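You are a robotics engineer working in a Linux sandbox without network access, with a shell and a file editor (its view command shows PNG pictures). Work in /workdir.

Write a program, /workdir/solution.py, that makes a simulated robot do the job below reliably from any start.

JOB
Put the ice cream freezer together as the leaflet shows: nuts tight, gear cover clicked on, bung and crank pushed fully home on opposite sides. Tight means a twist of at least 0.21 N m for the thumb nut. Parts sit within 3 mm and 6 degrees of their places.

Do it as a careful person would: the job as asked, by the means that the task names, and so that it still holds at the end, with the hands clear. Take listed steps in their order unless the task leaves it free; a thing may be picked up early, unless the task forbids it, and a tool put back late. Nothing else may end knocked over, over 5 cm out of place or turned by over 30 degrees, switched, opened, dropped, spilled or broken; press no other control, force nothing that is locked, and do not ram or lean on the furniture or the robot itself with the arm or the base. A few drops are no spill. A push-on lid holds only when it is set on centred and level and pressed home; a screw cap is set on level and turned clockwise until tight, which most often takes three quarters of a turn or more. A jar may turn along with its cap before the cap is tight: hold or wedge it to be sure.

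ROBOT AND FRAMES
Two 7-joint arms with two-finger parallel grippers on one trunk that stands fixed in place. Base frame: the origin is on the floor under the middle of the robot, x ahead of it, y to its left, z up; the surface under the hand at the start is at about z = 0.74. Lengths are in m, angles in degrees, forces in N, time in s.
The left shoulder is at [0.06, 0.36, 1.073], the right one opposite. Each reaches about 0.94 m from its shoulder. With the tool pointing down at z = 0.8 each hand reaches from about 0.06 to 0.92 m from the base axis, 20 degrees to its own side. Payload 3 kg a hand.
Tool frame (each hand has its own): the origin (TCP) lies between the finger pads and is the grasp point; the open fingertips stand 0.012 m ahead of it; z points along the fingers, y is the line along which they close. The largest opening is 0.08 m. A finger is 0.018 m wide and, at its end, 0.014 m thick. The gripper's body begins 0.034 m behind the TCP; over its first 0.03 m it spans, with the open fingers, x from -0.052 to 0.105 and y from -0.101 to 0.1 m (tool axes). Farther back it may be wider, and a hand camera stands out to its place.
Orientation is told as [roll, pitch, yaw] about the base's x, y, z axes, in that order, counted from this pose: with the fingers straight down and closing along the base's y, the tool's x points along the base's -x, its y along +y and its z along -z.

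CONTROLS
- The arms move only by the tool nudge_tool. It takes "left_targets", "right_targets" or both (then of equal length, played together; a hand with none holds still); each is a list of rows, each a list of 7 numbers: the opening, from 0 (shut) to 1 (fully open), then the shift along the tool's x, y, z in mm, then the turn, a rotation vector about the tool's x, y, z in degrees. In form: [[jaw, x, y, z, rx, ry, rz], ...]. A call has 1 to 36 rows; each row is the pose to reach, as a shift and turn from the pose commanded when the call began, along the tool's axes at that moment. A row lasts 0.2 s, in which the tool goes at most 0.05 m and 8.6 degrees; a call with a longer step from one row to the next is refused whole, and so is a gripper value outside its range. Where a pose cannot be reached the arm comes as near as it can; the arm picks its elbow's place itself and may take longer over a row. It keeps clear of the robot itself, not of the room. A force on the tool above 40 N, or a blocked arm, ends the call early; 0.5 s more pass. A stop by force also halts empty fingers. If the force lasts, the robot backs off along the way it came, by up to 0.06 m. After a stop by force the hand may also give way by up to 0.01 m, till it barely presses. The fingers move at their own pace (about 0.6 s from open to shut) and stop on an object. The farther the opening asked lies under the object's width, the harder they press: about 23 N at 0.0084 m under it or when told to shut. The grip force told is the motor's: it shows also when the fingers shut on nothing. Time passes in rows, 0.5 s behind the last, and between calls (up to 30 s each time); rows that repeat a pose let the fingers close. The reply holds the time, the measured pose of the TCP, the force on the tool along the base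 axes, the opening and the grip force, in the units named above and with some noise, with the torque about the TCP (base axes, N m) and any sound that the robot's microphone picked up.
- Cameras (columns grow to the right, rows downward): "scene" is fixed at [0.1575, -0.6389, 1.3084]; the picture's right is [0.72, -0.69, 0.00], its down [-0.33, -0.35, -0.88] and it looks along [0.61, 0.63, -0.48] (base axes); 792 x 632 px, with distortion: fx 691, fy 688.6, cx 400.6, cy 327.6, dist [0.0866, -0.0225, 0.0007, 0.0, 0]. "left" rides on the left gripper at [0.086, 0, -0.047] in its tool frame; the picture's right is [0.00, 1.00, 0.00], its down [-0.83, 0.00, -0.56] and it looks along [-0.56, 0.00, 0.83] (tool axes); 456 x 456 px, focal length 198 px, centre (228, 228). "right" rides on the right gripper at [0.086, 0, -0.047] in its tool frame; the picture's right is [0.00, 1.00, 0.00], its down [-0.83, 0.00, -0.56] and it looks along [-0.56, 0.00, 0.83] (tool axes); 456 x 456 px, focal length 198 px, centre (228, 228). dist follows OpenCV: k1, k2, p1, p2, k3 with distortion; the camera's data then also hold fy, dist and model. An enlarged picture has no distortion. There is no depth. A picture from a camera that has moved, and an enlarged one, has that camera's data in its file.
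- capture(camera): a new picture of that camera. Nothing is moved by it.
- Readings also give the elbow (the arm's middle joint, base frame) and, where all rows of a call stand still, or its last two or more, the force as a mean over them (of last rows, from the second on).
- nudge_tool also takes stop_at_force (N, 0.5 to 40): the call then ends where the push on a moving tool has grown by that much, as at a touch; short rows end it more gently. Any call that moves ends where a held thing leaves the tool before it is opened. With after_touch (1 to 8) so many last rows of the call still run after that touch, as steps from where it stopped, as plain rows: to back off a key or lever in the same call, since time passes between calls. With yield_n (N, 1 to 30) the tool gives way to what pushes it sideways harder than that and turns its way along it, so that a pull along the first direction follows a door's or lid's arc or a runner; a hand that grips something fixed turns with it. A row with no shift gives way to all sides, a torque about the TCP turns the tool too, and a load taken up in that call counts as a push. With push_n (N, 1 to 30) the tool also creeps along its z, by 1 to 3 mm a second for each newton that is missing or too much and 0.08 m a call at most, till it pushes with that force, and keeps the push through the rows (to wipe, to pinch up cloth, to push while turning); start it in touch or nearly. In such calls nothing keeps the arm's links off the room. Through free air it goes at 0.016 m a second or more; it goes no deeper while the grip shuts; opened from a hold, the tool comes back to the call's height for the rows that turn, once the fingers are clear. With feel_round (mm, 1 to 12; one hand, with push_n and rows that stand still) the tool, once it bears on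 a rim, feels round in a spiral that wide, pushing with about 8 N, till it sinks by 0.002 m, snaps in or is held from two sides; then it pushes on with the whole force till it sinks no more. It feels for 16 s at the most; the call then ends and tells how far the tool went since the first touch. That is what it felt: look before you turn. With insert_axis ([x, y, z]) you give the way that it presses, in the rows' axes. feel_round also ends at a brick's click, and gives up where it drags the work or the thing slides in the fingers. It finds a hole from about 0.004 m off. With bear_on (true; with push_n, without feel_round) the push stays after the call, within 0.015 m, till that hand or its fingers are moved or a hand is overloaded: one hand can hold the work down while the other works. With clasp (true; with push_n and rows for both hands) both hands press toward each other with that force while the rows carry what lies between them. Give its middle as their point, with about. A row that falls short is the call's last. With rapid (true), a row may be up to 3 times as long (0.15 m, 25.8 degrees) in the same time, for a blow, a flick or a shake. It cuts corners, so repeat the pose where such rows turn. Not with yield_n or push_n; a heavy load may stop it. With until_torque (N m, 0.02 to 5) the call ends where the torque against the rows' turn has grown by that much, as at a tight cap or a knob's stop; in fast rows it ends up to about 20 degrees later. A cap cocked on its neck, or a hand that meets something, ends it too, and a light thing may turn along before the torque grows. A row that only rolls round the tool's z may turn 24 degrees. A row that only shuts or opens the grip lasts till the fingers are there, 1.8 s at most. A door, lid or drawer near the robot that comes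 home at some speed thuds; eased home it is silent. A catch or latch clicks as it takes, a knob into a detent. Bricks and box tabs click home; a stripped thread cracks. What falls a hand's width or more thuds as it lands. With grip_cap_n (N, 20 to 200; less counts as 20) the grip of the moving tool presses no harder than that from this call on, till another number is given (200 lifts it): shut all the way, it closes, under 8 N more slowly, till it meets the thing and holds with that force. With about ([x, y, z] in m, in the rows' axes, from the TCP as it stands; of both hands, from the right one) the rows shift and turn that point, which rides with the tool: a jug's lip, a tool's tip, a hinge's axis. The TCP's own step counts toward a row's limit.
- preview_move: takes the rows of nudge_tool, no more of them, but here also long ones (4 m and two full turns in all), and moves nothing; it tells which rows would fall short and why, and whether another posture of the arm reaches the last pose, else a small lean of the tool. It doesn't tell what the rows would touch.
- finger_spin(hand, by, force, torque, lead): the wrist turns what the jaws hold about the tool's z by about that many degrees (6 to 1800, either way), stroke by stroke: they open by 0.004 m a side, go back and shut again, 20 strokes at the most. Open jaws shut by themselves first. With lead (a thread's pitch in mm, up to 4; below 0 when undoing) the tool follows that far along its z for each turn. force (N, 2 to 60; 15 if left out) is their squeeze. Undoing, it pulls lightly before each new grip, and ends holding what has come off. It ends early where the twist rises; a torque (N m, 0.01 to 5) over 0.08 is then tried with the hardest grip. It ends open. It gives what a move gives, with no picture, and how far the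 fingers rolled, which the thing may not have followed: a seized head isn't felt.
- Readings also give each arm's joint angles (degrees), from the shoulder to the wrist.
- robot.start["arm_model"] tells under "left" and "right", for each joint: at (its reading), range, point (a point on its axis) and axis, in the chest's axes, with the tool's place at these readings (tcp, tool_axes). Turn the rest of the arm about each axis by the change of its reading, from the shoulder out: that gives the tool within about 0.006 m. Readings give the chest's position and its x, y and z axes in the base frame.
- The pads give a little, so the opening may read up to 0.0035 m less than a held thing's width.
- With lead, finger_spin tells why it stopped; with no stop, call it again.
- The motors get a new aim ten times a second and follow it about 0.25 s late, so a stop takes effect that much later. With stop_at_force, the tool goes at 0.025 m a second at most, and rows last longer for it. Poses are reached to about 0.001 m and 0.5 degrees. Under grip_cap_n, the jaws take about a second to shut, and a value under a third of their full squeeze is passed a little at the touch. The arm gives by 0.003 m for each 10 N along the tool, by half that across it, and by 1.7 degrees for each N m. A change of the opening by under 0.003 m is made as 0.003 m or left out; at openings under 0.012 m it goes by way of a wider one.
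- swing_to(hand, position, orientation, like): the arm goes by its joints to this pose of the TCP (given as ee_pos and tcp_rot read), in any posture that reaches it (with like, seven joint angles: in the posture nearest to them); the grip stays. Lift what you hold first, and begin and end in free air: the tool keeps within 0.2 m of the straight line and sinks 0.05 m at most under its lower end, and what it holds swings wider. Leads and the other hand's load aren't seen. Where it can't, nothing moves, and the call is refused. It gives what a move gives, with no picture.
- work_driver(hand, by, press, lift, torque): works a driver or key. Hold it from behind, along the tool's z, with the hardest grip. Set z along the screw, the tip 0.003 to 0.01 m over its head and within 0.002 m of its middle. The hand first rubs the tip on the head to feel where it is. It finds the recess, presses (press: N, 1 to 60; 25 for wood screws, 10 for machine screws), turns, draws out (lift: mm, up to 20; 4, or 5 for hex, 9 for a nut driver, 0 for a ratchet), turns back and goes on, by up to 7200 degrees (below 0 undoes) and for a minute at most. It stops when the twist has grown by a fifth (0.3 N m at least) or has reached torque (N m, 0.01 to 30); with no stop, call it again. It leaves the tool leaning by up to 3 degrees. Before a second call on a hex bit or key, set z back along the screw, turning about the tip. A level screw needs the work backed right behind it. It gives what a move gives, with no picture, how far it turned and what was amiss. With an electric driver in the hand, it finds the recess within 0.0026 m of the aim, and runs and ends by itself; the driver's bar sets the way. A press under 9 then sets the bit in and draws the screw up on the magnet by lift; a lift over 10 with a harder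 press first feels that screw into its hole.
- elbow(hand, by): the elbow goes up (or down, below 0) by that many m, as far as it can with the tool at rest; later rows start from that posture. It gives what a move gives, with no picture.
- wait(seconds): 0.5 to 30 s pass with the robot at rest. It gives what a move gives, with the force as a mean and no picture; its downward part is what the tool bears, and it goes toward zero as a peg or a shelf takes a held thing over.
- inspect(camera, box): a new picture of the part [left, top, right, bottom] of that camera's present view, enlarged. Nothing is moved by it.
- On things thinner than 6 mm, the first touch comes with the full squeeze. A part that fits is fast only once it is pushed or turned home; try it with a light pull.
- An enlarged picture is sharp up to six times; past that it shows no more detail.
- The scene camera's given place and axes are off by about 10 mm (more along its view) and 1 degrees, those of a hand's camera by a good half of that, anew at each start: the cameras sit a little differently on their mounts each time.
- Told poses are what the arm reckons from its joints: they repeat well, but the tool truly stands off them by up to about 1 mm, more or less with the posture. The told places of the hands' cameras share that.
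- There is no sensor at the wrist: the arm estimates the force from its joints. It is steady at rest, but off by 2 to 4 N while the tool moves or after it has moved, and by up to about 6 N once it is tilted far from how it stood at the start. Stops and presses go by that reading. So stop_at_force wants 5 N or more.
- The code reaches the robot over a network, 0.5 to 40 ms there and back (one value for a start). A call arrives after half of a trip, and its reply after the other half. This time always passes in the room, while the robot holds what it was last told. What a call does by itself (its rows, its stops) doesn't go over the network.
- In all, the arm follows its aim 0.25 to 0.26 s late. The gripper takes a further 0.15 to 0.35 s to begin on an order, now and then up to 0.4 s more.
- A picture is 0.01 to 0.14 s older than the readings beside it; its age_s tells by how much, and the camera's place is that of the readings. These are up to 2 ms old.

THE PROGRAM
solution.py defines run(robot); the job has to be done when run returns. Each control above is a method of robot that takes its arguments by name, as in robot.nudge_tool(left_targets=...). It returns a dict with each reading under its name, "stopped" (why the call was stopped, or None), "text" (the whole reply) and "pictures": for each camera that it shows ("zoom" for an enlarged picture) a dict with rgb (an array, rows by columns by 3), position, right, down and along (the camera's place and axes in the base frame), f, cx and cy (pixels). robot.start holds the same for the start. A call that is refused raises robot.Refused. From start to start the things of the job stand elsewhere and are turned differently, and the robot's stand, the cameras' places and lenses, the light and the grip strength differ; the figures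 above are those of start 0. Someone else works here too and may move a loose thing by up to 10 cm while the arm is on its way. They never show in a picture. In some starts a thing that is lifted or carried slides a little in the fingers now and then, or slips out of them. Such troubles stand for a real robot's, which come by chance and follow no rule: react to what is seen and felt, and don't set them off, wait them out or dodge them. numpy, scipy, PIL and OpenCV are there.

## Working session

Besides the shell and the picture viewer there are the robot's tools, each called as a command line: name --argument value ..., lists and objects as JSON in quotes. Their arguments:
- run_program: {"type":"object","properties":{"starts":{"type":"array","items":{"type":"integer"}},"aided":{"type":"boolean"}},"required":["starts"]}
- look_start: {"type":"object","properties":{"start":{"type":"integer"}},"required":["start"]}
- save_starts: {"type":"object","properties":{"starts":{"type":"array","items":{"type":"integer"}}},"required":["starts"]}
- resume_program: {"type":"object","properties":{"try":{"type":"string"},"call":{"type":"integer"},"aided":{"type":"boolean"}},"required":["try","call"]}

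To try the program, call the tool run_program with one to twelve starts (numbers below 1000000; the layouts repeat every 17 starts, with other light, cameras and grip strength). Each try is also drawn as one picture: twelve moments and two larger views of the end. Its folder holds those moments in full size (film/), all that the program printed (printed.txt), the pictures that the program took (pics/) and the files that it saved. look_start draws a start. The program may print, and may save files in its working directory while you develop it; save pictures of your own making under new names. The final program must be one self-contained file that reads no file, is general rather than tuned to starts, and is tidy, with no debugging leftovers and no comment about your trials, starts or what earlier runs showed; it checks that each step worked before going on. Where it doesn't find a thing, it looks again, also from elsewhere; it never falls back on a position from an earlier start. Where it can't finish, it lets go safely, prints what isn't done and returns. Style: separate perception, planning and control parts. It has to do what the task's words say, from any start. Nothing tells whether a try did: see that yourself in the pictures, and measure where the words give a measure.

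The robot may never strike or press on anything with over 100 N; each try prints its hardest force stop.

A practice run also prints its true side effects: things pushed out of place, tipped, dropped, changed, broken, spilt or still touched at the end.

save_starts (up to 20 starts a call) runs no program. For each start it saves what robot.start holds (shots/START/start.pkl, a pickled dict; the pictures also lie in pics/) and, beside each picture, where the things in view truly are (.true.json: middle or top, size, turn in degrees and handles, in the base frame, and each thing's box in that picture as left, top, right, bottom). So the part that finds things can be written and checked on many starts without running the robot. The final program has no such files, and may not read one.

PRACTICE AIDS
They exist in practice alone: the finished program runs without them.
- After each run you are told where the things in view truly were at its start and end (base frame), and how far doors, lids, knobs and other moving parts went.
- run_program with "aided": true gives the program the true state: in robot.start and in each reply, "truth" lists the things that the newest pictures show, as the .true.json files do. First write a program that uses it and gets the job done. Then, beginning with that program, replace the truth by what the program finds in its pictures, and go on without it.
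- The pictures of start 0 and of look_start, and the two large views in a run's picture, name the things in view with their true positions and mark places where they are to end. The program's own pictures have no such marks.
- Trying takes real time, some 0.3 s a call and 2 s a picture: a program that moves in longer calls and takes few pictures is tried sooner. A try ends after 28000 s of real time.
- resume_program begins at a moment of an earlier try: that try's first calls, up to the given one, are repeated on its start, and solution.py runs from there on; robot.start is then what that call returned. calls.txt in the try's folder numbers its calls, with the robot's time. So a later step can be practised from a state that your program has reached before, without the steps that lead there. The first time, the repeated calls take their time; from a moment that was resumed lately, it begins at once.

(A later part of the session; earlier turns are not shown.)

```bash
cd /workdir/dev; wc -l p*.py; cat p1_geometry.py p2_parts.py
```

```text
   240 p1_geometry.py
   219 p2_parts.py
   642 p3_perception.py
   338 p4_planning.py
   128 p5_control.py
   253 p6_job.py
   449 p7_assembly.py
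  2269 total
import contextlib
import functools
import itertools
from dataclasses import dataclass, field, replace

import cv2
import numpy as np
from scipy.spatial import cKDTree
from scipy.spatial.transform import Rotation

# ----------------------------------------------------------------------------
# Geometry: poses are 4 x 4 matrices, lengths are in m, angles in degrees
# ----------------------------------------------------------------------------

MM = 0.001
X, Y, Z = np.eye(3)


def unit(v):
    v = np.asarray(v, float)
    return v / (np.linalg.norm(v, axis=-1, keepdims=True) + 1e-12)


def pose(position=(0, 0, 0), axes=None):
    T = np.eye(4)
    T[:3, 3] = position
    if axes is not None:
        T[:3, :3] = axes
    return T


def shift(x=0.0, y=0.0, z=0.0):
    return pose((x, y, z))


def turn(axis, degrees):
    return pose(axes=Rotation.from_rotvec(np.asarray(axis, float) * degrees, degrees=True).as_matrix())


def twist(v):
    """Pose made of a shift and a rotation vector (radians)."""
    return pose(v[:3], Rotation.from_rotvec(v[3:]).as_matrix())


def inverse(T):
    return pose(-T[:3, :3].T @ T[:3, 3], T[:3, :3].T)


def apply(T, points):
    return np.asarray(points, float) @ T[:3, :3].T + T[:3, 3]


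def moved(T, offset):
    """The pose shifted along the base axes."""
    return pose(offset) @ T


def rotation_of(T):
    return Rotation.from_matrix(T[:3, :3]).as_rotvec(degrees=True)


def heading(T):
    return float(np.degrees(np.arctan2(T[1, 0], T[0, 0])))


def lean(T):
    return float(np.degrees(np.arccos(np.clip(T[2, 2], -1, 1))))


def wrap(degrees, period=360.0):
    return (degrees + period / 2) % period - period / 2


def apart(A, B):
    """Distance and angle between two poses."""
    D = inverse(A) @ B
    return float(np.linalg.norm(D[:3, 3])), float(np.linalg.norm(rotation_of(D)))


def between(A, B, share):
    D = inverse(A) @ B
    return A @ twist(share * np.r_[D[:3, 3], np.radians(rotation_of(D))])


def flat(x, y, z, yaw=0.0):
    return shift(x, y, z) @ turn(Z, yaw)


ALONG_X = turn(Y, 90)


class Shape:
    """A part as solids (boxes and bodies of revolution) and as the edges that show in pictures.

    All measures given to it are in mm.
    """

    def __init__(self):
        self.boxes, self.lathes = [], []
        self.points, self.tangents, self.outlines = [], [], []

    def box(self, low, high, colour, frame=None):
        frame = np.eye(4) if frame is None else frame
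        self.boxes.append((frame, np.array(low) * MM, np.array(high) * MM, colour))

    def lathe(self, profile, colour, frame=None):
        """The profile lists (radius, height) and runs out along the bottom, up, and back in."""
        frame = np.eye(4) if frame is None else frame
        self.lathes.append((frame, np.array(profile, float) * MM, colour))

    def _edge(self, points, tangents, frame):
        frame = np.eye(4) if frame is None else frame
        self.points.append(apply(frame, points * MM))
        self.tangents.append(tangents @ frame[:3, :3].T)

    def ring(self, radius, height, count, frame=None):
        a = (np.arange(count) + 0.5) * 2 * np.pi / count
        c, s = np.cos(a), np.sin(a)
        self._edge(np.c_[radius * c, radius * s, np.full(count, height)], np.c_[-s, c, 0 * a], frame)

    def line(self, a, b, count, frame=None):
        a, b = np.array(a, float), np.array(b, float)
        share = (np.arange(count)[:, None] + 1.0) / (count + 1.0)
        self._edge(a + share * (b - a), np.tile(unit(b - a), (count, 1)), frame)

    def loop(self, corners, count, frame=None):
        for a, b in zip(corners, list(corners[1:]) + [corners[0]]):
            self.line(a, b, count, frame)

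    def outline(self, low, high, count, frame=None):
        """The two contour lines of a cone between two (radius, height) pairs."""
        frame = np.eye(4) if frame is None else frame
        self.outlines.append((frame, np.array(low) * MM, np.array(high) * MM, count))

    def edges(self, eye):
        """Points and tangents of all edges as seen from the eye (in the part's frame)."""
        points, tangents = list(self.points), list(self.tangents)
        for frame, (r0, z0), (r1, z1), count in self.outlines:
            e = apply(inverse(frame), eye)
            radius_at_eye = r0 + (r1 - r0) * (e[2] - z0) / (z1 - z0)
            if abs(radius_at_eye) >= np.hypot(e[0], e[1]):
                continue
            half = np.arccos(radius_at_eye / np.hypot(e[0], e[1]))
            share = (np.arange(count)[:, None] + 1.0) / (count + 1.0)
            for a in np.arctan2(e[1], e[0]) + np.array([half, -half]):
                ends = apply(frame, [[r * np.cos(a), r * np.sin(a), z] for r, z in ((r0, z0), (r1, z1))])
                points.append(ends[0] + share * (ends[1] - ends[0]))
                tangents.append(np.tile(unit(ends[1] - ends[0]), (count, 1)))
        return np.vstack(points), np.vstack(tangents)

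    def hides(self, points, eye, slack=1.5 * MM):
        """Which of the points this shape hides from the eye."""
        hidden = np.zeros(len(points), bool)
        length = np.linalg.norm(eye - points, axis=1)
        centre, radius = self.ball()
        if np.linalg.norm(np.cross(centre - points, unit(eye - points)), axis=1).min() > radius:
            return hidden
        for frame, low, high, _ in self.boxes:
            back = inverse(frame)
            o = apply(back, points)
            d = unit(apply(back, eye) - o) + 1e-9
            t0, t1 = (low + 0.2 * MM - o) / d, (high - 0.2 * MM - o) / d
            enter, leave = np.minimum(t0, t1).max(1), np.maximum(t0, t1).min(1)
            hidden |= (enter < leave) & (leave > slack) & (enter < length)
        for frame, profile, _ in self.lathes:
            back = inverse(frame)
            o = apply(back, points)
            d = unit(apply(back, eye) - o) + 1e-9
            for (r0, z0), (r1, z1) in zip(profile[:-1], profile[1:]):
                if abs(z1 - z0) < 1e-6:
                    t = (z0 - o[:, 2]) / d[:, 2]
                    r = np.hypot(o[:, 0] + t * d[:, 0], o[:, 1] + t * d[:, 1])
                    hidden |= (t > slack) & (t < length) & (r > min(r0, r1)) & (r < max(r0, r1))
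                    continue
                slope = (r1 - r0) / (z1 - z0)
                r = r0 + slope * (o[:, 2] - z0)
                a = d[:, 0] ** 2 + d[:, 1] ** 2 - (slope * d[:, 2]) ** 2 + 1e-12
                b = o[:, 0] * d[:, 0] + o[:, 1] * d[:, 1] - r * slope * d[:, 2]
                root = b * b - a * (o[:, 0] ** 2 + o[:, 1] ** 2 - r * r)
                for sign in (-1, 1):
                    t = (-b + sign * np.sqrt(np.maximum(root, 0))) / a
                    z = o[:, 2] + t * d[:, 2]
                    hidden |= (root > 1e-7) & (t > slack) & (t < length) & (z > min(z0, z1)) & (z < max(z0, z1))
        return hidden

    @functools.cache
    def hulls(self):
        """For each solid, points that span it."""
        found = [apply(frame, list(itertools.product(*zip(low, high)))) for frame, low, high, _ in self.boxes]
        for frame, profile, _ in self.lathes:
            found.append(apply(frame, [(r * np.cos(a), r * np.sin(a), z)
                                       for r, z in profile for a in np.arange(16) * np.pi / 8]))
        return found

    @functools.cache
    def ball(self):
        """Middle and radius of a ball round the shape."""
        points = np.vstack(self.hulls())
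        centre = (points.min(0) + points.max(0)) / 2
        return centre, float(np.linalg.norm(points - centre, axis=1).max())

    @functools.cache
    def skin(self, spacing=4 * MM):
        """Points on the surface, with their normals and colours."""
        points, normals, colours = [], [], []

        def add(frame, p, n, colour):
            points.append(apply(frame, p))
            normals.append(np.broadcast_to(n, p.shape) @ frame[:3, :3].T)
            colours.extend([colour] * len(p))

        def ticks(a, b):
            count = max(1, int(np.ceil(abs(b - a) / spacing)))
            return a + (b - a) * (np.arange(count) + 0.5) / count

        for frame, low, high, colour in self.boxes:
            for k, (side, sign) in itertools.product(range(3), ((low, -1), (high, 1))):
                axes = [[side[k]] if i == k else ticks(low[i], high[i]) for i in range(3)]
                add(frame, np.array(list(itertools.product(*axes))), sign * np.eye(3)[k], colour)
        for frame, profile, colour in self.lathes:
            for a, b in zip(profile[:-1], profile[1:]):
                along, length = unit(b - a), np.linalg.norm(b - a)
                for r, z in a + ticks(0, length)[:, None] * along:
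                    w = ticks(0, 2 * np.pi * max(r, 3 * MM)) / max(r, 3 * MM)
                    c, s = np.cos(w), np.sin(w)
                    add(frame, np.c_[r * c, r * s, 0 * w + z], np.c_[along[1] * c, along[1] * s, 0 * w - along[0]], colour)
        return np.vstack(points), np.vstack(normals), np.array(colours)

    def distance(self, points):
        """Distance from the points to the shape's boxes and solid cylinders; 0 inside them."""
        best = np.full(len(points), np.inf)
        for frame, low, high, _ in self.boxes:
            p = apply(inverse(frame), points)
            best = np.minimum(best, np.linalg.norm(np.maximum(np.maximum(low - p, p - high), 0), axis=1))
        for frame, profile, _ in self.lathes:
            p = apply(inverse(frame), points)
            out = np.maximum(np.hypot(p[:, 0], p[:, 1]) - profile[:, 0].max(), 0)
            up = np.maximum(np.maximum(profile[:, 1].min() - p[:, 2], p[:, 2] - profile[:, 1].max()), 0)
            best = np.minimum(best, np.hypot(out, up))
        return best


# ----------------------------------------------------------------------------
# The parts, each in its own frame: z up from its foot, x toward the crank side
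# ----------------------------------------------------------------------------

STUD_SPAN, STUD_TOP, LUG_TOP, RIM_TOP = 104.0, 199.0, 177.0, 165.0
SPOUT_END, SPOUT_HEIGHT = 110.0, 105.0
SOCKET_END, SOCKET_HEIGHT, FRAME_PLATE = 106.0, 21.0, 10.0


def square(half, z):
    return [(half, half, z), (-half, half, z), (-half, -half, z), (half, -half, z)]


def tub_shape():
    s = Shape()
    s.lathe([(0, 0), (79, 0), (90.5, RIM_TOP), (79.5, RIM_TOP), (68, 14), (0, 14)], "wood")
    corners = np.radians(11.25 + 22.5 * np.arange(16))
    for radius, z, count in ((91.8, RIM_TOP - 0.2, 4), (79.9, RIM_TOP - 0.2, 4), (81.3, 0, 2)):
        s.loop([(radius * np.cos(a), radius * np.sin(a), z) for a in corners], count)
    for angle in (90, -90, 0):
        lug = turn(Z, angle)
        s.box((84, -14, RIM_TOP), (116, 14, LUG_TOP), "green", lug)
        s.box((88, -10, 130), (99, 10, RIM_TOP), "green", lug)
        s.loop([(84.2, -13.7, 176.8), (115.8, -13.7, 176.8), (115.8, 13.7, 176.8), (84.2, 13.7, 176.8)], 5, lug)
    spout = shift(z=SPOUT_HEIGHT * MM) @ turn(Y, -90)
    s.lathe([(10.9, 85), (10.9, SPOUT_END), (6, SPOUT_END), (6, 85)], "brass", spout)
    s.outline((10.9, 90), (10.9, SPOUT_END), 8, spout)
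    s.ring(10.9, SPOUT_END, 24, spout)
    s.ring(7.7, SPOUT_END, 16, spout)
    s.lathe([(58, 14), (58, 32), (55, 32), (47, 14)], "mirror")
    s.ring(58.3, 32, 24)
    s.ring(54.9, 32, 24)
    return s


@functools.cache
def lugs_shape():
    """The lugs on the tub's rim."""
    s = Shape()
    for angle in (90, -90, 0):
        s.box((84, -14, 130), (116, 14, LUG_TOP), "green", turn(Z, angle))
    return s


def stud_shape():
    s = Shape()
    s.lathe([(3, LUG_TOP), (3, STUD_TOP - 1), (2.2, STUD_TOP), (0, STUD_TOP)], "mirror")
    s.outline((2.9, LUG_TOP + 1), (2.9, STUD_TOP - 1), 20)
    s.ring(2.2, STUD_TOP, 16)
    return s


def bung_shape():
    s = Shape()
    peg = shift(z=10 * MM) @ ALONG_X
    s.box((-18, -10, 0), (0, 10, 20), "wood")
    s.lathe([(6, 0), (6, 16), (4.3, 18.8), (0, 18.8)], "wood", peg)
    s.outline((6, 0), (6, 16), 8, peg)
    s.ring(4.3, 18.8, 14, peg)
    for j in (9.4, -9.4):
        for k in (9.4, -9.4):
            s.line((-18, j, 10 + k), (0, j, 10 + k), 5)
        for x in (-17.6, -0.6):
            s.line((x, j, 0), (x, j, 20), 5)
            s.line((x, -10, 10 + j), (x, 10, 10 + j), 5)
    return s


def can_shape():
    s = Shape()
    s.lathe([(0, 0), (46, 0), (46, 140), (44.4, 140)], "mirror")
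    s.lathe([(44.4, 140), (44.4, 3), (0, 3)], "dark")
    s.ring(44.4, 140, 64)
    s.ring(46, 140, 32)
    s.outline((46, 5), (46, 140), 12)
    return s


def dasher_shape():
    s = Shape()
    s.lathe([(0, 0), (4.5, 0), (4.5, 170), (0, 170)], "mirror")
    s.box((-3.45, -3.45, 170), (3.45, 3.45, 194), "mirror")
    s.outline((4.5, 115), (4.5, 170), 12)
    for a, b in zip(square(3.45, 170), square(3.45, 192)):
        s.line(a, b, 6)
    s.loop(square(3.45, 192), 3)
    s.loop(square(1.5, 194), 2)
    for angle in (0, 90, 180, 270):
        wing, wooden = turn(Z, angle), angle % 180 == 90
        half = 2.5 if wooden else 1.6
        s.box((33, -half, 22), (40.5, half, 111), "wood" if wooden else "mirror", wing)
        for z in (22, 63, 104):
            s.box((4, -1.6, z), (33, 1.6, z + 7), "mirror", wing)
        for j in (1, -1):
            s.line((6, j * 1.6, 111), (33, j * 1.6, 111), 6, wing)
            s.line((40.5, j * half, 24), (40.5, j * half, 111), 10, wing)
    return s


def block_shape():
    s = Shape()
    s.box((-45, -45, 0), (45, 45, 21), "wood")
    s.loop(square(45, 21), 14)
    s.loop(square(45, 0), 8)
    return s


def lid_shape():
    s = Shape()
    s.lathe([(5.3, 0), (51.5, 0), (51.5, 10), (49.2, 12), (15, 12), (15, 28), (5.3, 28), (5.3, 0)], "steel")
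    s.ring(49.2, 12, 56)
    s.ring(15, 28, 24)
    s.ring(15, 12, 24)
    s.ring(5.3, 28, 24)
    s.outline((15, 12), (15, 28), 4)
    return s


def frame_shape():
    s = Shape()
    plate, end, top = FRAME_PLATE, SOCKET_END, 30
    s.lathe([(5.6, 0), (37, 0), (37, 21.2), (32.9, 21.2), (32.9, plate), (5.6, plate), (5.6, 0)], "green")
    for radius, z, count in ((37, 21.2, 40), (32.9, 21.2, 40), (32.9, plate, 30), (5.6, plate, 20), (37, 0, 30)):
        s.ring(radius, z, count)
    for k in (1, -1):
        s.box((-14, min(k * 35, k * 118), 0), (14, max(k * 35, k * 118), plate), "green")
        for z in (0, plate):
            s.line((-14, k * 118, z), (14, k * 118, z), 6)
            for j in (14, -14):
                s.line((j, k * 38, z), (j, k * 118, z), 12)
        s.ring(3.6, plate, 14, shift(y=k * STUD_SPAN * MM))
        s.line((40.4, k * 9, top), (end, k * 9, top), 12)
        s.line((38, k * 11, 0), (end, k * 11, 0), 12)
        s.line((end, k * 9, plate), (end, k * 9, top), 5)
    s.loop([(end, j, SOCKET_HEIGHT + k) for j, k, _ in square(6, 0)], 4)
    s.box((36, -11, 0), (end, 11, top - 2), "green")
    s.box((40.4, -9, 12), (end, 9, top), "green")
    for x in (40.4, end):
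        s.line((x, -9, top), (x, 9, top), 6)
    return s


def nut_shape():
    s = Shape()
    s.lathe([(3.2, 0), (9, 0), (9, 4), (13.7, 4), (13.7, 14), (13, 15), (3.2, 15), (3.2, 0)], "brass")
    s.ring(13.1, 15, 32)
    s.ring(3.2, 15, 24)
    return s


def gear_shape():
    s = Shape()
    s.lathe([(0, 0), (28.5, 0), (28.5, 2), (19.2, 6.6), (0, 6.6)], "brass")
    s.box((-9.6, -9.6, 6), (9.6, 9.6, 22), "brass")
    s.loop(square(9.6, 22), 7)
    s.loop(square(3.85, 22), 6)
    s.ring(19.2, 6.6, 24)
    s.ring(28, 1.5, 24)
    for a, b in zip(square(9.6, 8), square(9.6, 22)):
        s.line(a, b, 4)
    return s


def cover_shape():
    s = Shape()
    dome = [(37.1, 3.5), (36.4, 13.5), (30.3, 19.9), (12, 28.9), (12.1, 40)]
    s.lathe([(0, 0), (32, 0), (32, 3.5), *dome, (10.3, 41.5), (0, 41.5)], "green")
    for low, high, count in zip(dome, dome[1:], (40, 12, 32, 20)):
        s.outline(low, high, 4)
        s.ring(*low, count)
    s.ring(10.7, 41, 16)
    return s


def crank_shape():
    """The shank points along -x from the hub's face and the arm hangs along -z."""
    s = Shape()
    s.box((-38, -4, -4), (0, 4, 4), "mirror")
    for j in (4, -4):
        s.line((-38, j, -4), (-38, j, 4), 3)
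        s.line((-38, -4, j), (-38, 4, j), 3)
        for k in (4, -4):
            s.line((-38, j, k), (0, j, k), 8)
    s.lathe([(0, 0), (12, 0), (12, 26), (0, 26)], "green", ALONG_X)
    s.outline((12, 1), (12, 25), 6, ALONG_X)
    s.ring(11.7, 0.8, 20, ALONG_X)
    s.ring(11.7, 25.7, 20, ALONG_X)
    s.box((19.6, -6.8, -80), (25.1, 6.8, -10), "green")
    for x, y in itertools.product((19.6, 25.1), (6.8, -6.8)):
        s.line((x, y, -14), (x, y, -60), 8)
    handle = shift(z=-72 * MM) @ ALONG_X
    profile = [(0, 25), (7, 25), (12, 35), (12, 87.5), (7.3, 95.1), (0, 95.1)]
    s.lathe(profile, "red", handle)
    for a, b, count in zip(profile[1:4], profile[2:5], (3, 12, 3)):
        s.outline(a, b, count, handle)
    s.ring(7.3, 95.1, 14, handle)
    return s


@functools.cache
def hand_shape(gap, whole=True):
    """A hand in its tool frame, with the fingers this far apart."""
    s = Shape()
    half = gap / MM / 2
    for side in (turn(Z, 0), turn(Z, 180)):
        s.box((-9, half, -8), (9, half + 14, 12), "finger", side)
        s.box((-10, half + 4, -20), (10, half + 21, -8), "finger", side)
        s.box((-11, half + 4, -34), (11, half + 27, -20), "finger", side)
    s.box((-22, -103, -110), (22, 104, -34), "body")
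    if whole:
        s.box((-32, -80, -108), (32, 80, -44), "body")
        s.box((-53, -25, -81), (-30, 25, -42), "body")
        s.box((72, -15, -83), (112, 15, -46), "body")
        s.box((25, -6, -98), (80, 6, -70), "body")
        s.box((-32, -95, -152), (32, 100, -108), "body")
        s.lathe([(0, -290), (47, -290), (47, -105), (0, -105)], "body")
    return s
```

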